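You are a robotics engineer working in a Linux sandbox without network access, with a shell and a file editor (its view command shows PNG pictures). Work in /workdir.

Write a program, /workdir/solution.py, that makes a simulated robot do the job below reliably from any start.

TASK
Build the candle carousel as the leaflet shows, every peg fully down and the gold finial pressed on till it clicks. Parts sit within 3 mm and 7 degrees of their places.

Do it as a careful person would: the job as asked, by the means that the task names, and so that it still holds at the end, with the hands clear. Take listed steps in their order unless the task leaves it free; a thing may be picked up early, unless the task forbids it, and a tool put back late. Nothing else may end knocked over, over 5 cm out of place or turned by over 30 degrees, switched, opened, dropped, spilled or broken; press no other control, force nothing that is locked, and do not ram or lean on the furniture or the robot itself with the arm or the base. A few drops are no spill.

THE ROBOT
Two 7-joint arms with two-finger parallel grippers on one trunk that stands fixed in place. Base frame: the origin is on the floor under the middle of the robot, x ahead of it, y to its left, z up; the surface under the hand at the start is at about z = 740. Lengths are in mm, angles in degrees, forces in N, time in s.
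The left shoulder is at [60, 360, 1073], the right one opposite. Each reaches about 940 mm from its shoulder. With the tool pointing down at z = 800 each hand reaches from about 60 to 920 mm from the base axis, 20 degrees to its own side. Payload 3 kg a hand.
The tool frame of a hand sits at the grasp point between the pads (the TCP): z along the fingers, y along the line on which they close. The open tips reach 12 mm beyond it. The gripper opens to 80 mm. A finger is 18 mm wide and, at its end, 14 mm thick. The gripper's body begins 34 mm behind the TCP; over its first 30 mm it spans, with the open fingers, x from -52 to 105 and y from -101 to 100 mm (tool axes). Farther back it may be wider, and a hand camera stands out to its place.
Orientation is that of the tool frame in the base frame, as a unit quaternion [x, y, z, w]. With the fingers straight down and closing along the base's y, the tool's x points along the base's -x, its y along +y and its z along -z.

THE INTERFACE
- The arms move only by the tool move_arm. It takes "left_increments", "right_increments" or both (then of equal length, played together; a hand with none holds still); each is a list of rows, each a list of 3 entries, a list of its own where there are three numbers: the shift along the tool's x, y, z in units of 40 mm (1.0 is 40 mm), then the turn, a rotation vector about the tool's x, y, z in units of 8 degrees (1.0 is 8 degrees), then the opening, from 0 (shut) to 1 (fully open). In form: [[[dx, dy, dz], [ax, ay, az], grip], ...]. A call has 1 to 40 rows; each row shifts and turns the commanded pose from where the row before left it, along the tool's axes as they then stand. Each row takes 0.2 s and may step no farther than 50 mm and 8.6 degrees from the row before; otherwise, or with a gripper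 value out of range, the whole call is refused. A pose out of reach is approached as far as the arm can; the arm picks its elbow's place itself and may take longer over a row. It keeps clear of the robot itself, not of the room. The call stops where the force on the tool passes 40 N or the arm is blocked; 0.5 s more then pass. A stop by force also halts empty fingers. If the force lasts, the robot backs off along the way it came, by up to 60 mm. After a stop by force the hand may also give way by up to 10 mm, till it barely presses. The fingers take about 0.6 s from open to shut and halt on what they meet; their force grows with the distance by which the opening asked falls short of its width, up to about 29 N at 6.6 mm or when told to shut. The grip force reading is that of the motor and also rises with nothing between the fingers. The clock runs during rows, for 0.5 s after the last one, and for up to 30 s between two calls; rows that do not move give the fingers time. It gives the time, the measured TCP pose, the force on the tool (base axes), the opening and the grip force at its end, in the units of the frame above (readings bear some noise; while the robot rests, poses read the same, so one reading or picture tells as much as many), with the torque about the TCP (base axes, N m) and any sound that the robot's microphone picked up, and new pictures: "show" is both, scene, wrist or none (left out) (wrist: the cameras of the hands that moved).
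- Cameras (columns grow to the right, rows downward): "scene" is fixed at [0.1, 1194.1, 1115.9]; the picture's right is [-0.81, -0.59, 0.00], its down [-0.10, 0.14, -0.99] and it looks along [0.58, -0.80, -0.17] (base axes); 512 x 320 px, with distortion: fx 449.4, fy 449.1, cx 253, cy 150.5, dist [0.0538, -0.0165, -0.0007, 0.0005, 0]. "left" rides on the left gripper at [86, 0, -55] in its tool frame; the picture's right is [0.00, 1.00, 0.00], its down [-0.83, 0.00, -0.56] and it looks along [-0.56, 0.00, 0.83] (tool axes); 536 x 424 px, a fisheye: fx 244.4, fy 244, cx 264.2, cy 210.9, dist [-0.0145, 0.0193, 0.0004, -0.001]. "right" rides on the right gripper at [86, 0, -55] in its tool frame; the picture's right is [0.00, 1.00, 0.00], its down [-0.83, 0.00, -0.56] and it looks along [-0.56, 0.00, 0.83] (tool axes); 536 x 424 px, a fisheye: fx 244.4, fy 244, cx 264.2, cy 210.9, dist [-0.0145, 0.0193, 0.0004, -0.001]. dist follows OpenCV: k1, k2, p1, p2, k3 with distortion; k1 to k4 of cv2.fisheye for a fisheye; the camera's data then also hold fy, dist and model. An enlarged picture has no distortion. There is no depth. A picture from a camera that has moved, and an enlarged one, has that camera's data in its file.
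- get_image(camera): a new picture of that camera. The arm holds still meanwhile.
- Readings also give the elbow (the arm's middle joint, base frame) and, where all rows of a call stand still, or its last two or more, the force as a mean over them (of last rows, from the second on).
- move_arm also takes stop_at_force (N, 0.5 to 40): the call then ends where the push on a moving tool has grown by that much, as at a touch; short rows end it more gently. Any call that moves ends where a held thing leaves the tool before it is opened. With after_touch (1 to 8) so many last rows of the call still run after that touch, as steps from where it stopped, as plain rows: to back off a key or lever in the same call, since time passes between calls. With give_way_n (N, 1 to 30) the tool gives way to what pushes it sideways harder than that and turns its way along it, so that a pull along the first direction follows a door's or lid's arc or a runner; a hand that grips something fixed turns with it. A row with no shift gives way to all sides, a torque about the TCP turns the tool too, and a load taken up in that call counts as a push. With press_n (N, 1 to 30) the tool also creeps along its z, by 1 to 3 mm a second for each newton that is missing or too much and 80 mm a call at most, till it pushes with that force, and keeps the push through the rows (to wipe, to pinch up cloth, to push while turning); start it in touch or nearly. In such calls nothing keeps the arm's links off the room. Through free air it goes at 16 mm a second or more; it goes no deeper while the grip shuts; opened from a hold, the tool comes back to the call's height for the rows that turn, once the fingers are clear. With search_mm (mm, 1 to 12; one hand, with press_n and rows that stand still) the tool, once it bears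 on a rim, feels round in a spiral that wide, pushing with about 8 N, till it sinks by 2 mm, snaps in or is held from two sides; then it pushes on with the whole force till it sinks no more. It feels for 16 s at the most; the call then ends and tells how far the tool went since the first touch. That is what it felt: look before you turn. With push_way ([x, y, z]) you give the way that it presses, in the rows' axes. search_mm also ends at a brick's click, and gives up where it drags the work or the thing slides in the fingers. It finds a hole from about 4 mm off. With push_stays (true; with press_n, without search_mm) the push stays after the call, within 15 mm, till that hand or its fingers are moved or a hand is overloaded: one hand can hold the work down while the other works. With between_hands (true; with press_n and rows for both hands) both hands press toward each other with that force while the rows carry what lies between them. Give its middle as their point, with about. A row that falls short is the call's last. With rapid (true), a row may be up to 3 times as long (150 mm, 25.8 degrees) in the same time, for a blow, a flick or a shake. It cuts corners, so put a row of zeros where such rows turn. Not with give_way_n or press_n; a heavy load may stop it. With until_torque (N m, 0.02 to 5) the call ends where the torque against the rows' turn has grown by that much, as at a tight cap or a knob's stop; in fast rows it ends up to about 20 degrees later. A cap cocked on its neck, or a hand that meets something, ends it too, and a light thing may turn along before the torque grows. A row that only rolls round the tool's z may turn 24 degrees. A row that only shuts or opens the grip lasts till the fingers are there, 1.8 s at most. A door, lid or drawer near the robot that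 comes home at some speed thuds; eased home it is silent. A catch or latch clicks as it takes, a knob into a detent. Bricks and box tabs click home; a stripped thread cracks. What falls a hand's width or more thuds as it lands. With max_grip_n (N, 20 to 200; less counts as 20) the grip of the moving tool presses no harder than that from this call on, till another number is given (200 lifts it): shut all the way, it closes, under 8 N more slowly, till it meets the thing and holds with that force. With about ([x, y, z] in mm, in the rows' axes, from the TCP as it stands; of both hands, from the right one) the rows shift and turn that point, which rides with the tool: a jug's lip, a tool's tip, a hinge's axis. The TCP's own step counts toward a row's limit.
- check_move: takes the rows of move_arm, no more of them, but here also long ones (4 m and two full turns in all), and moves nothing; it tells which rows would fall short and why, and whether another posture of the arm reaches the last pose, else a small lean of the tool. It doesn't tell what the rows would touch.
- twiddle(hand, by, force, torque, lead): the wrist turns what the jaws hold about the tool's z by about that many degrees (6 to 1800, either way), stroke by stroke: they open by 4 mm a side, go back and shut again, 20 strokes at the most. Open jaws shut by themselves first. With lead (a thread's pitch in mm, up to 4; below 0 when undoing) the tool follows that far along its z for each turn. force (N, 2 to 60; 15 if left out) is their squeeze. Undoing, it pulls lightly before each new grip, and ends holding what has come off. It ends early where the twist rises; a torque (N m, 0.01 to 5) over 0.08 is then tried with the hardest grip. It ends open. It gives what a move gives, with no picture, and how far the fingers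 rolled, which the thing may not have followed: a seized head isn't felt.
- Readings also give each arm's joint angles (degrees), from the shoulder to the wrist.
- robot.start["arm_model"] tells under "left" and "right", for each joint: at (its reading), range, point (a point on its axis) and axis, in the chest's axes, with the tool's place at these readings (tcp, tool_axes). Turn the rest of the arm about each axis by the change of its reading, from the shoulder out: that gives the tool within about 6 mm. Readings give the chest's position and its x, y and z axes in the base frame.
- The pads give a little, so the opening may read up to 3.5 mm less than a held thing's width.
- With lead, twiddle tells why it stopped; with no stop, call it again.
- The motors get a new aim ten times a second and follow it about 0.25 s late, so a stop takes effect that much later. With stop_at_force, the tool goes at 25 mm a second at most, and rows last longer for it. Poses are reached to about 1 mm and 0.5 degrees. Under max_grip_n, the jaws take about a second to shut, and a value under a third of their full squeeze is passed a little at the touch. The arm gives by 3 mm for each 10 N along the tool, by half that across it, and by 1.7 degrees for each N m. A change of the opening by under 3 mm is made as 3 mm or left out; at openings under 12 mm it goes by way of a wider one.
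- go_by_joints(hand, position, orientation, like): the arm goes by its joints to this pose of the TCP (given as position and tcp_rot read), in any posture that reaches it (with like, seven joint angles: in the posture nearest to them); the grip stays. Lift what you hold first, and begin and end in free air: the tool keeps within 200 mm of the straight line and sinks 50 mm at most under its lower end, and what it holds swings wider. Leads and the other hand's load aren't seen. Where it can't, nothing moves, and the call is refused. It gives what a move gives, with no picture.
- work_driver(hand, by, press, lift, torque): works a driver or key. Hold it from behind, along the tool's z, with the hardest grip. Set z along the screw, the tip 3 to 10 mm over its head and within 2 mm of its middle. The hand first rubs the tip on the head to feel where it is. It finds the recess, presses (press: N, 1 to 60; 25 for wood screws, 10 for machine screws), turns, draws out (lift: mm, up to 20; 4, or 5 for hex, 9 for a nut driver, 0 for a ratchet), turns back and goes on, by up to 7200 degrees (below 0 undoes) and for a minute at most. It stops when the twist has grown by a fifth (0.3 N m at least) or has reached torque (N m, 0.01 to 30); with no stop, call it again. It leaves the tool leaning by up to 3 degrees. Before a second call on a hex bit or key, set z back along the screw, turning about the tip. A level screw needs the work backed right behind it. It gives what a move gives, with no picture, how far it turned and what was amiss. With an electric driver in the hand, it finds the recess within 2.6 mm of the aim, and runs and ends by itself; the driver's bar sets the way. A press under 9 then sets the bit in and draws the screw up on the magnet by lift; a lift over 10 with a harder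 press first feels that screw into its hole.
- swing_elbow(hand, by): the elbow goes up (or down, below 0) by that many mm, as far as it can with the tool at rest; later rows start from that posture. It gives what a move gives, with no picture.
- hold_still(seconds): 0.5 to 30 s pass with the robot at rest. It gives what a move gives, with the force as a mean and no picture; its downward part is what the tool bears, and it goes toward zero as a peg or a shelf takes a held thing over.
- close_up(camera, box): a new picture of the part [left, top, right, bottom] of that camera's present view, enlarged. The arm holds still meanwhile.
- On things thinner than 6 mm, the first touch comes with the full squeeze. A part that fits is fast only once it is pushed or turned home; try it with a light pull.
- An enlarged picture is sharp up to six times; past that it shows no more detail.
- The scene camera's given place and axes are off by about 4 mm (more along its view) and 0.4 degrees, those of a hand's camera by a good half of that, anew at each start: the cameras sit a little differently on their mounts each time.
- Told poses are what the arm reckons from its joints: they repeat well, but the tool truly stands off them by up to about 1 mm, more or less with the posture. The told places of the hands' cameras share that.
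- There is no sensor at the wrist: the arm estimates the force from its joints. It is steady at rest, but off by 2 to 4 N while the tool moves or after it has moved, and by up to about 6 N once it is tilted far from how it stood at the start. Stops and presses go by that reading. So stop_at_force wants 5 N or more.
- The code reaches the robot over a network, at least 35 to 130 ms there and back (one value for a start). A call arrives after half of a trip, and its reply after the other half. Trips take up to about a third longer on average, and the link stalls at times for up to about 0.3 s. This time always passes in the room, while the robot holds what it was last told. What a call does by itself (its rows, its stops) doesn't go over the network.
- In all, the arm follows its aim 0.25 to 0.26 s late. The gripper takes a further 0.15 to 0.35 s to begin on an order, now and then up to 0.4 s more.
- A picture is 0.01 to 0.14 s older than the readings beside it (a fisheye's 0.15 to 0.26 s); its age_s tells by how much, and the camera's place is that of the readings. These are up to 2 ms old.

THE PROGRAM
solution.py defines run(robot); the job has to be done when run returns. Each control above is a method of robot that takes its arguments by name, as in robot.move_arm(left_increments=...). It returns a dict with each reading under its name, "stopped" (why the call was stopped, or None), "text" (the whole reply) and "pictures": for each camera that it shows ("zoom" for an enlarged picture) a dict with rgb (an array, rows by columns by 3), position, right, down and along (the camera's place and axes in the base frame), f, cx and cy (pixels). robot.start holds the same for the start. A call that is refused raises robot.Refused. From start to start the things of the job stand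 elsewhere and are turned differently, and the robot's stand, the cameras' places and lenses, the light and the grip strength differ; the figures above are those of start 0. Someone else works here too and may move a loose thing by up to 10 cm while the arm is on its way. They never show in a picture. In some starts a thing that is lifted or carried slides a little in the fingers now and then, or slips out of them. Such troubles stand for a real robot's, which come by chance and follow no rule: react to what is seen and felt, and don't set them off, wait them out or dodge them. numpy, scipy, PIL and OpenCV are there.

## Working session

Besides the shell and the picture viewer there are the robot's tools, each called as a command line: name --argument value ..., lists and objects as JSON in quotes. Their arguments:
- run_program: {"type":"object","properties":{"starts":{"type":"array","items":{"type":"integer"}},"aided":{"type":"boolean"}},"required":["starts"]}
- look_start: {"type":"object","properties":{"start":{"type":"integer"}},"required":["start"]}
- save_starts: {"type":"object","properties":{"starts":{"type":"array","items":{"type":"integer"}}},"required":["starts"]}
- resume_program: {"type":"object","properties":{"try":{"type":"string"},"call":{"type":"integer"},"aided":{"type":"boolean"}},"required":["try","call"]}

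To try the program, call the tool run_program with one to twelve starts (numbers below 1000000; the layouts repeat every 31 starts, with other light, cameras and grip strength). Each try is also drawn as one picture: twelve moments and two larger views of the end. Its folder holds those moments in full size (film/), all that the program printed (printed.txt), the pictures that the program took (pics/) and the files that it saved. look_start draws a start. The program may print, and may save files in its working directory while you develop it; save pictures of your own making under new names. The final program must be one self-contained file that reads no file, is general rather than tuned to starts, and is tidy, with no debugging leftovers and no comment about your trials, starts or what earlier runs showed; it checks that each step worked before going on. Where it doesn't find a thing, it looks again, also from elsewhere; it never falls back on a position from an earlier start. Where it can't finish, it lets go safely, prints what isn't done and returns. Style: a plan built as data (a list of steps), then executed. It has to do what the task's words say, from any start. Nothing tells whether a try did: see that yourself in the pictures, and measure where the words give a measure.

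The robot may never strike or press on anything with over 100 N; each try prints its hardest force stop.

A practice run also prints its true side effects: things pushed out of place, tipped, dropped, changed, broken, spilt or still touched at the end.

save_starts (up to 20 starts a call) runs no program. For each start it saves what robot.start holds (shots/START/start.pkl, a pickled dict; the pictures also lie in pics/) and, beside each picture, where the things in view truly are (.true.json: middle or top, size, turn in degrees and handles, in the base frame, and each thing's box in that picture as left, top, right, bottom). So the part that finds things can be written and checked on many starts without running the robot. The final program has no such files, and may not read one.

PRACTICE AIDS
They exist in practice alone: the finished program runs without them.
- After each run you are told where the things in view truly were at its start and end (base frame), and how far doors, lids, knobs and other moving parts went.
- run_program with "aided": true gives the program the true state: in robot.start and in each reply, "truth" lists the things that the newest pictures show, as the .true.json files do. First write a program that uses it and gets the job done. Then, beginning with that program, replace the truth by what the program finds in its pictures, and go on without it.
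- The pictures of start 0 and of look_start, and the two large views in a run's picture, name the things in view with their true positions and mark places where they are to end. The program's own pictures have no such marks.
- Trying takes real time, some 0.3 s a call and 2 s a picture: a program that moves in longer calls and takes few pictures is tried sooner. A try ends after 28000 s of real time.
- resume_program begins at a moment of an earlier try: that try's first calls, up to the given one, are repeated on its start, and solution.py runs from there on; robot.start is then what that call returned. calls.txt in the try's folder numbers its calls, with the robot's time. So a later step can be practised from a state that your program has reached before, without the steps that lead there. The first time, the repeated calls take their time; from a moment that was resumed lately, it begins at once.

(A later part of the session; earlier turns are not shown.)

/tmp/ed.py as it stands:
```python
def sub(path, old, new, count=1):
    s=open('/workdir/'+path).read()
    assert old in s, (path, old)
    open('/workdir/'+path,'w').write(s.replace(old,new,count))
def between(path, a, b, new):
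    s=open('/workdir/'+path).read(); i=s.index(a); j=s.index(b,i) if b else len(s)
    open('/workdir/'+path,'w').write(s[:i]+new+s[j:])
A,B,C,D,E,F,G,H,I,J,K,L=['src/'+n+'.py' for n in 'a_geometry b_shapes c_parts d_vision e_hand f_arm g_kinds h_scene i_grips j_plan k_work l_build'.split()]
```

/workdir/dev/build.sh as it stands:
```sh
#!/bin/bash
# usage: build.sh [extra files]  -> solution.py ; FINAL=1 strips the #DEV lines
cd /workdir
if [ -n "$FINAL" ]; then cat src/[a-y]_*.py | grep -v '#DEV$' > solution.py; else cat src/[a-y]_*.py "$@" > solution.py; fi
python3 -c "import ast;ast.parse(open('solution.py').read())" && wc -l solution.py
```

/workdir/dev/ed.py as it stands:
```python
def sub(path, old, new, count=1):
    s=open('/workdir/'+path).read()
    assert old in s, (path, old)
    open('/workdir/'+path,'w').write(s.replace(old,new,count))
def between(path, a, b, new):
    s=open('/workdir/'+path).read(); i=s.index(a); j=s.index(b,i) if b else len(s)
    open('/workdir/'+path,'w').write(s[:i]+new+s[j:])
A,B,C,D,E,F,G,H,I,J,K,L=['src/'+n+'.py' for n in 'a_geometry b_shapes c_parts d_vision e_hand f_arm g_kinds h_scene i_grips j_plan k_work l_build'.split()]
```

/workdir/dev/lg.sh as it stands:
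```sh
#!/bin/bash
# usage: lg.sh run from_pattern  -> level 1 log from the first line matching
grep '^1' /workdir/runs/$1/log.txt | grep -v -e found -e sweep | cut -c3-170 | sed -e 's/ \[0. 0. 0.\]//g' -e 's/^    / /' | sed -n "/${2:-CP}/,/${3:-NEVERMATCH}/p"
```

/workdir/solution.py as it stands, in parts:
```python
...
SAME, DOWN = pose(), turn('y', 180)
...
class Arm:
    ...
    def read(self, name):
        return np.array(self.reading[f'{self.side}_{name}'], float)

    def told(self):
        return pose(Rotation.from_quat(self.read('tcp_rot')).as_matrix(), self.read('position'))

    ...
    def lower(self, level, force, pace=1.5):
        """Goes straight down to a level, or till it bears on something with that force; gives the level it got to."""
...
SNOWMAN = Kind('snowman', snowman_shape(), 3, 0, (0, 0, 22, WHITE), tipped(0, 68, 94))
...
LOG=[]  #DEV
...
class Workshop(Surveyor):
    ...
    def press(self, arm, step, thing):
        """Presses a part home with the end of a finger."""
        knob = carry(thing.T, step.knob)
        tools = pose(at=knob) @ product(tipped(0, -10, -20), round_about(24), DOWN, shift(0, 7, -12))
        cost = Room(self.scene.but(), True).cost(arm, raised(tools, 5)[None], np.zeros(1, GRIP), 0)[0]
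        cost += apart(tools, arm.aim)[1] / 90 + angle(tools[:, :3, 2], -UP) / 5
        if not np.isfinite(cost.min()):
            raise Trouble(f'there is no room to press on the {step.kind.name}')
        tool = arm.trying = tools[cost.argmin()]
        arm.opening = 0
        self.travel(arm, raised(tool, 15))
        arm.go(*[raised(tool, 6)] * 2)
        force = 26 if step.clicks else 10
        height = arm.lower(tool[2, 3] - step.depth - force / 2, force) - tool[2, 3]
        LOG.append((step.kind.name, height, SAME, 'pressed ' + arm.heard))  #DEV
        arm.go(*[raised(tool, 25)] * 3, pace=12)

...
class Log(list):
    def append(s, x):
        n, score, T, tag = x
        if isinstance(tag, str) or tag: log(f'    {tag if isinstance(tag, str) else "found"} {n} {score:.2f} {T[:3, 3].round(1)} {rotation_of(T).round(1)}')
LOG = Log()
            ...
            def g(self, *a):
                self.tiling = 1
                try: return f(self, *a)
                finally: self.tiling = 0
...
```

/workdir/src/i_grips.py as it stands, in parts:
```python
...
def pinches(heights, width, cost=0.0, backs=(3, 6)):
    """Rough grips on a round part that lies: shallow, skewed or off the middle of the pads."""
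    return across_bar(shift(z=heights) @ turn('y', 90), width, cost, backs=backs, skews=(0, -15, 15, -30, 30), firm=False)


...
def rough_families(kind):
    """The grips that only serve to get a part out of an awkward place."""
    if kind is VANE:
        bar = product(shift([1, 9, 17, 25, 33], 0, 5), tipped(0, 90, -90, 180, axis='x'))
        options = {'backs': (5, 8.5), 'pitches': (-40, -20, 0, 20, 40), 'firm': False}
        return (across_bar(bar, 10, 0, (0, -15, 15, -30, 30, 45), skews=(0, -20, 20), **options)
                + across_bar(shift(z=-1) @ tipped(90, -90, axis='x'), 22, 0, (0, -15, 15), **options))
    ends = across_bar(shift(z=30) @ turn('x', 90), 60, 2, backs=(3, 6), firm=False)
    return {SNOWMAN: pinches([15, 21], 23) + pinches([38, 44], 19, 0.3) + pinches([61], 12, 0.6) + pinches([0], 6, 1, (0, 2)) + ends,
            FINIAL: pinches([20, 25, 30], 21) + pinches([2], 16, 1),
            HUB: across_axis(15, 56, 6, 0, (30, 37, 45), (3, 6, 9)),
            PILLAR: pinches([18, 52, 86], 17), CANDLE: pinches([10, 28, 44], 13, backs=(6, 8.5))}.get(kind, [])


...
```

resume_program --try "033_start211" --call 449

```text
start 211: the program ran to its end; ended at 1066 s after 141 calls; force stops 0; side effects: none; picture: runs/042_start211/film.png
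truly, at the start (base frame, mm): carousel plinth middle [652.0, 85.0, 756.0], turned -136.0 degrees; carousel turntable middle [854.0, 429.0, 810.0], turned 126.0 degrees; carousel snowman middle [549.0, 385.0, 778.0], turned -28.0 degrees; carousel snowman middle [601.0, 358.0, 778.0], turned -155.0 degrees; carousel snowman middle [640.0, 439.0, 778.0], turned 0.0 degrees; carousel pillar middle [561.0, 484.0, 801.0], turned -89.0 degrees; carousel pillar middle [616.0, 485.0, 801.0], turned -89.0 degrees; carousel pillar middle [671.0, 486.0, 801.0], turned -89.0 degrees; carousel canopy middle [700.0, 344.0, 760.0], turned -89.0 degrees; vane hub middle [788.0, -293.0, 764.0], turned -48.0 degrees; carousel vane middle [542.0, -179.0, 763.0], turned -92.0 degrees; carousel vane middle [592.0, -181.0, 763.0], turned -92.0 degrees; carousel vane middle [642.0, -182.0, 763.0], turned -92.0 degrees; carousel vane middle [692.0, -183.0, 763.0], turned -92.0 degrees; carousel vane middle [742.0, -185.0, 763.0], turned -92.0 degrees; carousel vane middle [792.0, -186.0, 763.0], turned -92.0 degrees
truly, at the end (base frame, mm): carousel plinth middle [632.0, 76.0, 756.0], turned -135.0 degrees; carousel turntable middle [632.0, 76.0, 818.0], turned -15.0 degrees; carousel snowman middle [611.0, 97.0, 793.0], turned -114.0 degrees; carousel snowman middle [661.0, 83.0, 793.0], turned -162.0 degrees; carousel snowman middle [624.0, 47.0, 793.0], turned -21.0 degrees; carousel pillar middle [567.0, 58.0, 800.0], turned 144.0 degrees; carousel pillar middle [650.0, 141.0, 800.0], turned -118.0 degrees; carousel pillar middle [681.0, 27.0, 800.0], turned -144.0 degrees; carousel canopy middle [645.0, 63.0, 844.0], turned -135.0 degrees; vane hub middle [633.0, 76.0, 886.0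], turned 165.0 degrees; carousel vane middle [681.0, 124.0, 889.0], turned 45.0 degrees; carousel vane middle [699.0, 58.0, 890.0], turned -15.0 degrees; carousel vane middle [615.0, 142.0, 891.0], turned 105.0 degrees; carousel vane middle [567.0, 94.0, 895.0], turned 165.0 degrees; carousel vane middle [650.0, 10.0, 894.0], turned -75.0 degrees; carousel vane middle [791.0, -186.0, 762.0], turned -92.0 degrees
a part slipped out of the left hand.
 line 2290, in attempt
    action(self, *arguments)
    ~~~~~~^^^^^^^^^^^^^^^^^^
  File "solution.py", line 2269, in advance
    if not (self.fetch(step, things) or any(map(self.rake, things))
            ~~~~~~~~~~^^^^^^^^^^^^^^
  File "solution.py", line 2431, in f
    if self.troubles >= ABORT or time.time() - T0 > LONGEST_RUN or max([t.layings for t in self.scene.things] + [0]) > 3: raise RuntimeError('dev abort')
                                                                                                                          ^^^^^^^^^^^^^^^^^^^^^^^^^^^^^^^
RuntimeError: dev abort

built 18 real 736 MB 337
```

```bash
cd /workdir && dev/lg.sh 042_start211 | cut -c1-200 | head -60
```

```text
CP 450 survey   real 2 MB (116, 116)
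CP 450 draw_near   real 2 MB (116, 116)
CP 450 true_up   real 2 MB (116, 116)
CP 450 set_in ['vane'] [619.  63. 893.] tilt 1 blind 0.0 real 2 MB (210, 162)
 TROUBLE a part slipped out of the left hand 0.00
CP 460 look_for   real 39 MB (252, 115)
CP 460 scan   real 39 MB (252, 115)
 correct plinth 0.48 [632.8  75.8 739.7] [  0.   -0.  -45.8]
CP 474 fetch ['vane']  real 89 MB (262, 226)
 review vane 0.77 [659.8  13.4 772.3] [  13.7   43.  -134.1]
 again vane 0.79 [659.3  13.  775.4] [  15.4   42.9 -133.7]
 over? vane 0.06 [658.8   6.8 784.6] [-56.  150.1  48.5]
 review vane 0.62 [658.5   6.7 786.7] [-55.6 149.7  47.4]
 again vane 0.71 [658.8  12.9 777.7] [  16.7   41.3 -133.9]
 over? vane 0.07 [658.4   6.7 786.8] [-55.6 149.6  47.3]
CP 486 take  right vane at [619. -19. 762.] tilt 54 twist 20 w10 firm False [ 1.68 -0.   -5.38] real 191 MB (321, 239)
 grip w8.1 vane 0.57 [ 2.3 -0.1  2.2] [ 1.6 12.5 -0.7]
CP 493 hand_over   real 222 MB (321, 239)
 meeting [0.54 0.55 0.48] vane 0.54 [0.  0.2 0.4] [-0.3  2.3  0. ]
 meeting [0.69 0.69 0.56] vane 0.69 [-1.9 -0.5 -0.2] [-1.3  0.3 -0.9]
 grip w8.5 vane 0.53 [-1.4 -0.1 -0.9] [-0.9 -0.7  0.2]
CP 507 set_in ['vane'] [646.  89. 893.] tilt 38 blind 0.0 real 298 MB (321, 239)
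CP 507 unwind   real 298 MB (321, 280)
  #509 t922.7 r n0 [ 620.1 -539.8 1140.6] F[ 1.2  0.9 -0.2] w23.0 q[-21   5   4 102   0  73 -18]    JOINTS
 grip w8.5 vane 0.55 [0.  0.  0.1] [-0.2  0.1 -0. ]
 base hub 0.65 [-1.6 -0.9 -0.2] [-0.3 -0.1 -0.3]
 down 0.0 0.0  vane 11.89 [ 0.2  0.4 -0. ]
 grip w8.5 vane 0.50 [-0.  0. -0.] [-0.1  0.  -0. ]
 grip w8.5 vane 0.50 [-0.  0. -0.] [-0. -0. -0.]
 base hub 0.60 [-0.5 -0.4  0. ] [-1.8  2.5  0.7]
 touch ray [-0.7 -0.7 -0.1] vane 0.81 [ 0.6  0.7 -0.7]
 down -1.3 0.0  vane 12.41 [ 0.1 -0.8 -0. ]
 grip w8.5 vane 0.47 [-0.  0.  0.] [-0.1  0.  -0. ]
 grip w8.5 vane 0.48 [-0.  0.  0.] [-0.  0. -0.]
 base hub 0.62 [ 0.8  0.3 -0.1] [-1.6  2.6  0.6]
 touch ray [-0.7  -0.71 -0.1 ] vane 0.69 [-0.3  0.  -0.6]
 down 0.0 0.0  vane 12.87 [ 0.4  0.5 -0. ]
 grip w8.5 vane 0.49 [-0.  0. -0.] [-0. -0. -0.]
 grip w8.5 vane 0.55 [0.  0.  0.1] [-0.   0.1 -0. ]
 base hub 0.61 [-0.5 -0.4  0. ] [-1.6  2.4 -0.2]
 down 1.3 0.0  vane 0.13 [ 0.1  0.3 -0. ]
 grip w8.5 vane 0.54 [-0.   0.  -0.1] [-0.1  0.1 -0. ]
 seated vane 0.66 [1.1 0.4 0.2] [-4.1  3.7 -0.3]
CP 541 fetch ['vane']  real 497 MB (337, 223)
 review vane 0.82 [ 643.  -132.3  763.7] [  2.8   2.5 -91.6]
CP 548 take  right vane at [ 641. -185.  765.] tilt 18 twist 0 w9 firm True [23.52  0.   12.93] real 524 MB (337, 271)
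 grip w8.3 vane 0.58 [ 0.1 -0.1  0.2] [-0.  -0.   0.1]
CP 555 set_in ['vane'] [626.  93. 893.] tilt 15 blind 0.4 real 544 MB (337, 229)
 grip w8.3 vane 0.64 [0.  0.  0.1] [ 0.1 -0.  -0.1]
 base hub 0.62 [ 1.   1.3 -0.1] [-1.4  2.3 -0.2]
 down 0.0 0.0  vane -0.37 [ 0.2  0.4 -0. ]
 grip w8.3 vane 0.57 [-0.   0.1  0.1] [ 0.3  0.1 -0.1]
 seated vane 0.65 [0.4 0.2 0.1] [-4.2 -0.3 -0.2]
CP 567 fetch ['vane']  real 624 MB (337, 244)
 review vane 0.83 [ 743.1 -135.1  763.8] [  2.6   2.6 -91.6]
CP 572 take  right vane at [ 742. -188.  765.] tilt 18 twist 0 w9 firm True [18.52  0.   12.93] real 649 MB (337, 285)
 grip w8.3 vane 0.66 [ 0.1 -0.1 -0.2] [-0.4 -0.6 -0. ]
CP 579 set_in ['vane'] [637.  57. 893.] tilt 16 blind 0.3 real 669 MB (337, 244)
 grip w8.3 vane 0.66 [-0.1 -0.   0.1] [-0.1  0.3  0.1]
 base hub 0.55 [ 0.7 -0.2  0.5] [-2.2  0.  -0.2]
```

```bash
cd /workdir && FINAL=1 dev/build.sh && cat src/a_geometry.py src/b_shapes.py src/e_hand.py; grep -n "LOG\|DEV\|pickle\|open(" solution.py; awk 'length > 130' solution.py | wc -l; awk '{print length}' solution.py | sort -n | tail -3; python -m pyflakes solution.py 2>&1 | head; python -m pycodestyle --max-line-length=135 solution.py 2>&1 | head
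```

```text
2350 solution.py
"""Builds the candle carousel: finds each part with the hand cameras, plans a grasp, sets it in and checks it."""
from copy import copy
from dataclasses import dataclass, replace
from functools import cache, cached_property
from itertools import product as combinations

import cv2
import numpy as np
from numpy.linalg import inv, norm
from scipy.ndimage import maximum_filter1d
from scipy.optimize import linear_sum_assignment
from scipy.spatial import ConvexHull, cKDTree
from scipy.spatial.transform import Rotation

# ---------------------------------------------------------------- geometry (stacks of 4 x 4 poses; mm, degrees)

UP = np.array([0.0, 0.0, 1.0])
TABLE = 740.0    # the height of the table's top


def pose(rot=np.eye(3), at=(0, 0, 0)):
    T = np.zeros(np.broadcast_shapes(np.shape(rot)[:-2], np.shape(at)[:-1]) + (4, 4))
    T[..., :3, :3], T[..., :3, 3], T[..., 3, 3] = rot, at, 1
    return T


def shift(x=0.0, y=0.0, z=0.0):
    return pose(at=np.stack(np.broadcast_arrays(x, y, z), -1))


def spin(vector, about=(0, 0, 0)):
    """The turn by a rotation vector about a point."""
    vector, about = np.radians(vector), np.asarray(about, float)
    R = Rotation.from_rotvec(vector.reshape(-1, 3)).as_matrix().reshape(vector.shape + (3,))
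    return pose(R, about - (R @ about[..., None])[..., 0])


def turn(axis, degrees):
    return spin(np.multiply.outer(degrees, np.eye(3)['xyz'.index(axis)]))


def raised(T, height):
    return shift(z=height) @ T


def product(*stacks):
    """Every way of chaining one pose from each stack."""
    T = np.eye(4)[None]
    for stack in stacks:
        T = (T[:, None] @ np.reshape(stack, (1, -1, 4, 4))).reshape(-1, 4, 4)
    return T


def carry(T, points):
    points = np.asarray(points, float)
    return points @ np.swapaxes(T[..., :3, :3], -1, -2) + (T[..., :3, 3] if points.ndim == 1 else T[..., None, :3, 3])


def unit(v):
    return v / np.maximum(norm(v, axis=-1, keepdims=True), 1e-9)


def angle(a, b):
    return np.degrees(np.arccos(np.clip(np.sum(unit(a) * unit(b), -1), -1, 1)))


def rotation_of(T):
    vectors = Rotation.from_matrix(T[..., :3, :3].reshape(-1, 3, 3)).as_rotvec()
    return np.degrees(vectors).reshape(T.shape[:-2] + (3,))


def swing(a, b):
    """The smallest rotation vector that takes direction a to direction b."""
    return unit(np.cross(a, b)) * angle(a, b)[..., None]


def apart(A, B):
    """The distance and the angle between poses."""
    between = inv(A) @ B
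    return norm(between[..., :3, 3], axis=-1), norm(rotation_of(between), axis=-1)


def heading(T):
    return np.degrees(np.arctan2(T[..., 1, 0], T[..., 0, 0]))


def wrap(degrees, period=360):
    return (degrees + period / 2) % period - period / 2


def ring(radius, count, start=0.0):
    a = np.radians(start) + np.arange(count) * 2 * np.pi / count
    return radius * np.stack([np.cos(a), np.sin(a)], 1)


def round_about(count, start=0.0):
    return turn('z', start + np.arange(count) * 360 / count)


def corners(x, y, z):
    return np.array([(a, b, c) for a in x for b in y for c in z], float)


def round_of(points, radius):
    """The corners of a cube round each point."""
    return (np.reshape(points, (-1, 1, 3)) + corners(*[(-radius, radius)] * 3)).reshape(-1, 3)


def prism(outline, z0, z1):
    return np.array([(x, y, z) for z in (z0, z1) for x, y in outline], float)


SAME, DOWN = pose(), turn('y', 180)


# ---------------------------------------------------------------- models of the parts

WOOD, RED, GREEN, GOLD, WHITE, BLACK, STEEL, BLUE = range(8)
FACES = 18
NOTHING = np.zeros((0, FACES, 4))


def planes_of(points):
    """The faces of a convex solid as FACES rows of [normal, offset], negative inside."""
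    planes = ConvexHull(points).equations
    planes = planes[np.unique(planes.round(4) + 0.0, axis=0, return_index=True)[1]]
    return planes[np.arange(FACES) % len(planes)]


def place_planes(T, solids):
    return solids @ inv(T)


def depths(solids, points):
    """For each solid, about how far each point is outside it; negative inside."""
    return (solids[..., :3] @ points.T + solids[..., 3:]).max(1)


def hidden(points, eye, solids):
    """Which of the points some solid hides from the eye."""
    if not len(points) or not len(solids):
        return np.zeros(len(points), bool)
    if len(points) > 300:
        return np.concatenate([hidden(half, eye, solids) for half in np.array_split(points, 2)])
    at_eye = (solids[..., :3] @ eye + solids[..., 3] + 0.12).astype(np.float32)[..., None]
    rate = solids[..., :3].astype(np.float32) @ (points - eye).T.astype(np.float32)
    rate[np.abs(rate) < 1e-6] = 1e-6
    t = -at_eye / rate
    enter = np.where(rate < 0, t, 0).max(1)
    leave = np.where(rate > 0, t, 1).min(1)
    return (enter < leave).any(0)


class Shape:
    """A thing as convex solids, with points along its edges, its round sides and over its skin."""

    def __init__(self, step=1.5):
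        self.step = step
        self.solids = NOTHING
        self.edges = np.zeros((0, 13))    # point, tangent, two face normals, shows from any side
        self.sides = np.zeros((0, 5))     # axis x and y, height, radius, slope
        self.skin = np.zeros((0, 7))      # point, normal, ink

    def add(self, name, *columns):
        count = len(columns[0])
        columns = [np.broadcast_to(c, (count, np.shape(c)[-1] if np.ndim(c) else 1)) for c in columns]
        setattr(self, name, np.vstack([getattr(self, name), np.hstack(columns)]))

    def spaced(self, length, step):
        count = max(1, round(length / step))
        return ((np.arange(count) + 0.5) / count)[:, None]

    def circle(self, at, r, z, n1, n2, shows):
        way = ring(1, max(14, round(2 * np.pi * r / self.step)))
        zero = np.zeros((len(way), 1))
        normals = [np.hstack([way * n[0], zero + n[1]]) for n in (n1, n2)]
        self.add('edges', np.hstack([at + way * r, zero + z]), np.hstack([way[:, ::-1] * (-1, 1), zero]),
                 *normals, shows)

    def lathe(self, profile, at=(0, 0)):
        """A turned body from rows of (radius, height, ink of the stretch above), bottom first."""
        rows = [(0, *profile[0][1:])] + list(profile) + [(0, *profile[-1][1:])]
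        last = None
        for (r0, z0, ink), (r1, z1, _) in zip(rows, rows[1:]):
            n = unit(np.array([z1 - z0, r0 - r1], float))
            if last:
                self.circle(at, r0, z0, last[0], n, float(last[1] != ink or last[0] @ n < 0.6))
            last = n, ink
            for t in self.spaced(np.hypot(r1 - r0, z1 - z0), 2 * self.step)[:, 0]:
                r, z = r0 + t * (r1 - r0), z0 + t * (z1 - z0)
                way = ring(1, max(6, round(np.pi * r / self.step)))
                zero = np.zeros((len(way), 1))
                self.add('skin', np.hstack([at + way * r, zero + z]), np.hstack([way * n[0], zero + n[1]]), ink)
            if z1 > z0:
                t = self.spaced(z1 - z0, self.step)
                self.add('sides', t * 0 + at, z0 + t * (z1 - z0), r0 + t * (r1 - r0), (r0 - r1) / (z1 - z0))
                points = np.vstack([prism(at + ring(r, 16), z, z)[:16] for r, z in ((r0, z0), (r1, z1))])
                self.solids = np.concatenate([self.solids, [planes_of(points)]])
        return self

    def bore(self, at, r, z, up=1):
        """The mouth of a round hole in a face."""
        self.circle(at, r, z, (0, up), (0, up), 1.0)
        self.skin = self.skin[norm(self.skin[:, :3] - (*at, z), axis=1) > r + 0.5]
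        return self

    def wire(self, a, b):
        a, b = np.array(a, float), np.array(b, float)
        self.add('edges', a + self.spaced(norm(b - a), self.step) * (b - a), unit(b - a), -UP, (1, 0, 0), 1.0)

    def slot(self, outline):
        """The mouth of a many-sided hole in a top face."""
        for a, b in zip(outline, np.roll(outline, 1, 0)):
            self.add('edges', a + self.spaced(norm(b - a), self.step) * (b - a), unit(b - a), UP, UP, 1.0)
        self.skin = self.skin[norm(self.skin[:, :3] - outline.mean(0), axis=1) > 5]

    def block(self, points, ink, flank=None):
        """A convex body; flank is the ink of its upright faces."""
        hull = ConvexHull(points)
        normals = hull.equations[:, :3]
        for i, face in enumerate(hull.simplices):
            for k, j in enumerate(hull.neighbors[i]):
                a, b = points[np.delete(face, k)]
                bend = normals[i] @ normals[j]
                if i < j and bend < 0.9999:
                    t = self.spaced(norm(b - a), self.step)
                    self.add('edges', a + t * (b - a), unit(b - a), normals[i], normals[j], float(bend < 0.6))
        planes = planes_of(points)
        for plane in np.unique(planes, axis=0):
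            n, on = plane[:3], points[np.abs(points @ plane[:3] + plane[3]) < 1e-3]
            u = unit(on[norm(on - on[0], axis=1).argsort()[1]] - on[0])
            axes = np.array([u, np.cross(n, u)])
            flat = (on - on[0]) @ axes.T
            a, b = [lo + self.spaced(hi - lo, 2 * self.step) * (hi - lo) for lo, hi in zip(flat.min(0), flat.max(0))]
            grid = on[0] + (a[:, None] * axes[0] + b[None] * axes[1]).reshape(-1, 3)
            grid = grid[(grid @ planes[:, :3].T + planes[:, 3]).max(1) < 1e-3]
            self.add('skin', grid, n, ink if flank is None or abs(n[2]) > 0.5 else flank)
        self.solids = np.concatenate([self.solids, [planes]])
        return self

    def box(self, x, y, half_x, half_y, z0, z1, ink):
        return self.block(corners((x - half_x, x + half_x), (y - half_y, y + half_y), (z0, z1)), ink)

    def include(self, other, T):
        """Adds another shape, upright at T."""
        R, edges, skin = T[:3, :3].T, other.edges, other.skin
        self.add('edges', carry(T, edges[:, :3]), *[edges[:, k:k + 3] @ R for k in (3, 6, 9)], edges[:, 12:])
        self.add('skin', carry(T, skin[:, :3]), skin[:, 3:6] @ R, skin[:, 6:])
        self.add('sides', carry(T, other.sides[:, :3]), other.sides[:, 3:])
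        self.solids = np.concatenate([self.solids, place_planes(T, other.solids)])

    @cached_property
    def middle(self):
        return self.skin[:, :3].mean(0)

    def inside(self, points):
        return (depths(self.solids, points) < -0.01).any(0)

    def joined(self):
        """Drops the edges and the skin that lie in the joints between blocks."""
        point, step = self.edges[:, :3], 0.2 * (self.edges[:, 6:9] - self.edges[:, 9:12])
        self.edges = self.edges[~(self.inside(point + step) | self.inside(point - step))]
        self.skin = self.skin[~self.inside(self.skin[:, :3] + 0.2 * self.skin[:, 3:6])]
        return self

    def outline(self, eye):
        """Points and tangents of the edges that show from the eye (own axes)."""
        e = self.edges
        sight = unit(eye - e[:, :3])
        a, b = np.sum(sight * e[:, 6:9], 1), np.sum(sight * e[:, 9:12], 1)
        rows = [e[((a * b < 0) | (e[:, 12] > 0)) & (np.maximum(a, b) > 0.05), :6]]
        x, y, z, r, slope = self.sides.T
        reach = (r - slope * (eye[2] - z)) / np.maximum(np.hypot(eye[0] - x, eye[1] - y), 1e-6)
        for side in (-1, 1):
            a = np.arctan2(eye[1] - y, eye[0] - x) + side * np.arccos(np.clip(reach, -1, 1))
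            c, s = np.cos(a), np.sin(a)
            row = np.stack([x + r * c, y + r * s, z, -slope * c, -slope * s, z * 0 + 1], 1)
            rows.append(row[np.abs(reach) < 0.95])
        return np.vstack(rows)


# ---------------------------------------------------------------- the hand

CAMERA = Shape(4).block(np.vstack([corners((25,), (-14, 14), (-105, -80)), corners((80, 108), (-15, 15), (-80, -45))]), BLACK)


def pads_shape(width):
    """The finger pads, with those edges that the hand's own camera sees sharply."""
    shape = Shape(0.5)
    for side in (-1, 1):
        shape.box(0, side * (width / 2 + 4.5), 8.5, 3.5, -4.3, 9.4, BLACK)
    shape.edges = shape.edges[:0]
    for ends in (((-9, 1, -4.8), (-9, 8, -4.8)), ((9, 1, 9.95), (9, 8.5, 9.95)),
                 ((9, 9.28, -4.3), (9, 9.28, 9.4)), ((-8.5, 8.24, -4.8), (8, 8.24, -4.8))):
        for side in (-1, 1):
            shape.wire(*[(x, side * (width / 2 + y), z) for x, y, z in ends])
    return shape


@cache
def hand_shape(width):
    """The hand and wrist in the tool frame, with the fingers (the first four solids) that far apart."""
    shape, w = Shape(3), width / 2
    for side in (-1, 1):
        shape.block(corners((-9, 9), (side * w, side * (w + 14.5)), (-7, 12)), BLACK)
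        shape.block(np.vstack([corners((-9, 9), (side * (w + 8), side * (w + 15)), (-3,)),
                               corners((-10.5, 10.5), (side * (w + 14), side * (w + 26)), (-20, -35))]), WHITE)
    shape.step = 5
    shape.block(np.vstack([corners((-20, 20), (-101, 101), (-34,)), corners((-28, 28), (-101, 101), (-105,))]), WHITE)
    shape.box(-40, 0, 12, 17, -82, -41, BLACK).box(0, 0, 30, 88, -145, -105, WHITE)
    shape.block(prism(ring(57, 12), -270, -105), WHITE)
    return shape


@cache
def hand_points(width):
    """Points all over the hand and its camera."""
    points = np.vstack([rows[:, :3] for shape in (hand_shape(width), CAMERA) for rows in (shape.edges, shape.skin)])
    tips = corners((-9, 0, 9), [side * (width / 2 + y) for side in (-1, 1) for y in (0, 7, 14.5)], (12,))
    grain = np.where(points[:, 2:] > -30, 3, np.where(points[:, 2:] > -110, 6, 14))
    return np.vstack([tips, points[np.unique(np.hstack([points // grain, grain]), axis=0, return_index=True)[1]]])
1
129
129
133
python3.13: No module named pyflakes
python3.13: No module named pycodestyle
```

```bash
cd /workdir && cat > /tmp/e.py <<'EOF'
exec(open('/workdir/dev/ed.py').read())
sub('/workdir/src/i_grips.py', "    return {SNOWMAN: pinches([15, 21], 23) + pinches([38, 44], 19, 0.3) + pinches([61], 12, 0.6) + pinches([0], 6, 1, (0, 2)) + ends,\n",
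 "    peg = pinches([0], 6, 1, (0, 2))\n    return {SNOWMAN: pinches([15, 21], 23) + pinches([38, 44], 19, 0.3) + pinches([61], 12, 0.6) + peg + ends,\n")
EOF
python /tmp/e.py; FINAL=1 dev/build.sh; awk 'length > 130' solution.py | wc -l; python - <<'EOF'
import ast,re,collections
src=open('/workdir/solution.py').read(); t=ast.parse(src)
names=collections.Counter(re.findall(r'[A-Za-z_]\w*',src))
for n in ast.walk(t):
    if isinstance(n,(ast.FunctionDef,ast.ClassDef)) and names[n.name]<2: print('unused',n.name)
    if isinstance(n,ast.Name) and isinstance(n.ctx,ast.Store) and names[n.id]<2: print('unused var',n.id,n.lineno)
    if isinstance(n,ast.alias) and names[n.asname or n.name]<2: print('unused import',n.name)
for f in ast.walk(t):
    if isinstance(f,ast.FunctionDef):
        st={n.id for n in ast.walk(f) if isinstance(n,ast.Name) and isinstance(n.ctx,ast.Store)}|{a.arg for a in f.args.args}
        ld={n.id for n in ast.walk(f) if isinstance(n,ast.Name) and isinstance(n.ctx,ast.Load)}|{n.target.id for n in ast.walk(f) if isinstance(n,ast.AugAssign) and isinstance(n.target,ast.Name)}
        if st-ld-{'_','self'}: print(f.name,st-ld-{'_','self'})
exec(compile(src,'s','exec'),{'__name__':'builtins'})
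EOF
mkdir -p keep; cp solution.py keep/final1.py; md5sum solution.py; tail -8 solution.py
```

```text
2350 solution.py
1
unused run
press {'height'}
0a384ad7df3f74685736310a89e2ab66  solution.py

def run(robot):
    work, undone = Workshop(robot), []
    for task in make_plan():
        skipped = any(earlier.basic for earlier in undone) and not task.tidying
        if skipped or not any(work.attempt(task.action, *task.arguments) for _ in range(task.tries)):
            undone.append(task)
    print('Not done: ' + '; '.join(task.words for task in undone) + '.' if undone else 'The carousel is built.')
Traceback (most recent call last):
  File "/tmp/e.py", line 2, in <module>
    sub('/workdir/src/i_grips.py', "    return {SNOWMAN: pinches([15, 21], 23) + pinches([38, 44], 19, 0.3) + pinches([61], 12, 0.6) + pinches([0], 6, 1, (0, 2)) + ends,\n",
    ~~~^^^^^^^^^^^^^^^^^^^^^^^^^^^^^^^^^^^^^^^^^^^^^^^^^^^^^^^^^^^^^^^^^^^^^^^^^^^^^^^^^^^^^^^^^^^^^^^^^^^^^^^^^^^^^^^^^^^^^^^^^^^^^^^^^^^^^^^^^^^^^^^^^^^^^^^^^^^^^^^^^^^^^^
     "    peg = pinches([0], 6, 1, (0, 2))\n    return {SNOWMAN: pinches([15, 21], 23) + pinches([38, 44], 19, 0.3) + pinches([61], 12, 0.6) + peg + ends,\n")
     ^^^^^^^^^^^^^^^^^^^^^^^^^^^^^^^^^^^^^^^^^^^^^^^^^^^^^^^^^^^^^^^^^^^^^^^^^^^^^^^^^^^^^^^^^^^^^^^^^^^^^^^^^^^^^^^^^^^^^^^^^^^^^^^^^^^^^^^^^^^^^^^^^^^^^^^^^
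  File "<string>", line 2, in sub
FileNotFoundError: [Errno 2] No such file or directory: '/workdir//workdir/src/i_grips.py'
```

```bash
cd /workdir && cat > /tmp/e.py <<'EOF'
exec(open('/workdir/dev/ed.py').read())
sub('src/i_grips.py', "    return {SNOWMAN: pinches([15, 21], 23) + pinches([38, 44], 19, 0.3) + pinches([61], 12, 0.6) + pinches([0], 6, 1, (0, 2)) + ends,\n",
 "    peg = pinches([0], 6, 1, (0, 2))\n    return {SNOWMAN: pinches([15, 21], 23) + pinches([38, 44], 19, 0.3) + pinches([61], 12, 0.6) + peg + ends,\n")
sub(L, """        height = arm.lower(tool[2, 3] - step.depth - force / 2, force) - tool[2, 3]
        LOG.append((step.kind.name, height, SAME, 'pressed ' + arm.heard))  #DEV
""", """        arm.lower(tool[2, 3] - step.depth - force / 2, force)
        LOG.append((step.kind.name, (arm.told() - tool)[2, 3], SAME, 'pressed ' + arm.heard))  #DEV
""")
EOF
python /tmp/e.py; FINAL=1 dev/build.sh; awk 'length > 130' solution.py | wc -l; grep -n "edge = np.mean" -A1 solution.py; grep -n "fallen into" solution.py; python -c "
src=open('/workdir/solution.py').read(); g={'__name__':'builtins'}; exec(compile(src,'s','exec'),g); print([t.words for t in g['make_plan']()])"; cp solution.py keep/final1.py; md5sum solution.py
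```

```text
2351 solution.py
0
1792:        edge = np.mean([board.T[0, 3] for board in boards]) - 210    # the table ends just before the trays
1793-        scene.table[:max(0, int(edge) - CORNER[0])] = 0
2230:            if arm.load is None and norm((thing.T - arm.trying)[:2, 3]) < 12:    # it may have fallen into its seat
['find the parts', 'bring the plinth within reach', 'set in 1 x turntable', 'set in 3 x snowman', 'turn the snowmen toward the candles', 'set in 3 x pillar', 'set in 3 x candle', 'set in 1 x canopy', 'set in 1 x hub', 'set in 1 x finial', 'set in 6 x vane', 'look the carousel over', 'turn the vanes as the leaflet shows', 'lay down what is still held', 'slide the trays back', 'take the hands away']
08010cec93dd76e38859c8eecadbbb82  solution.py
```

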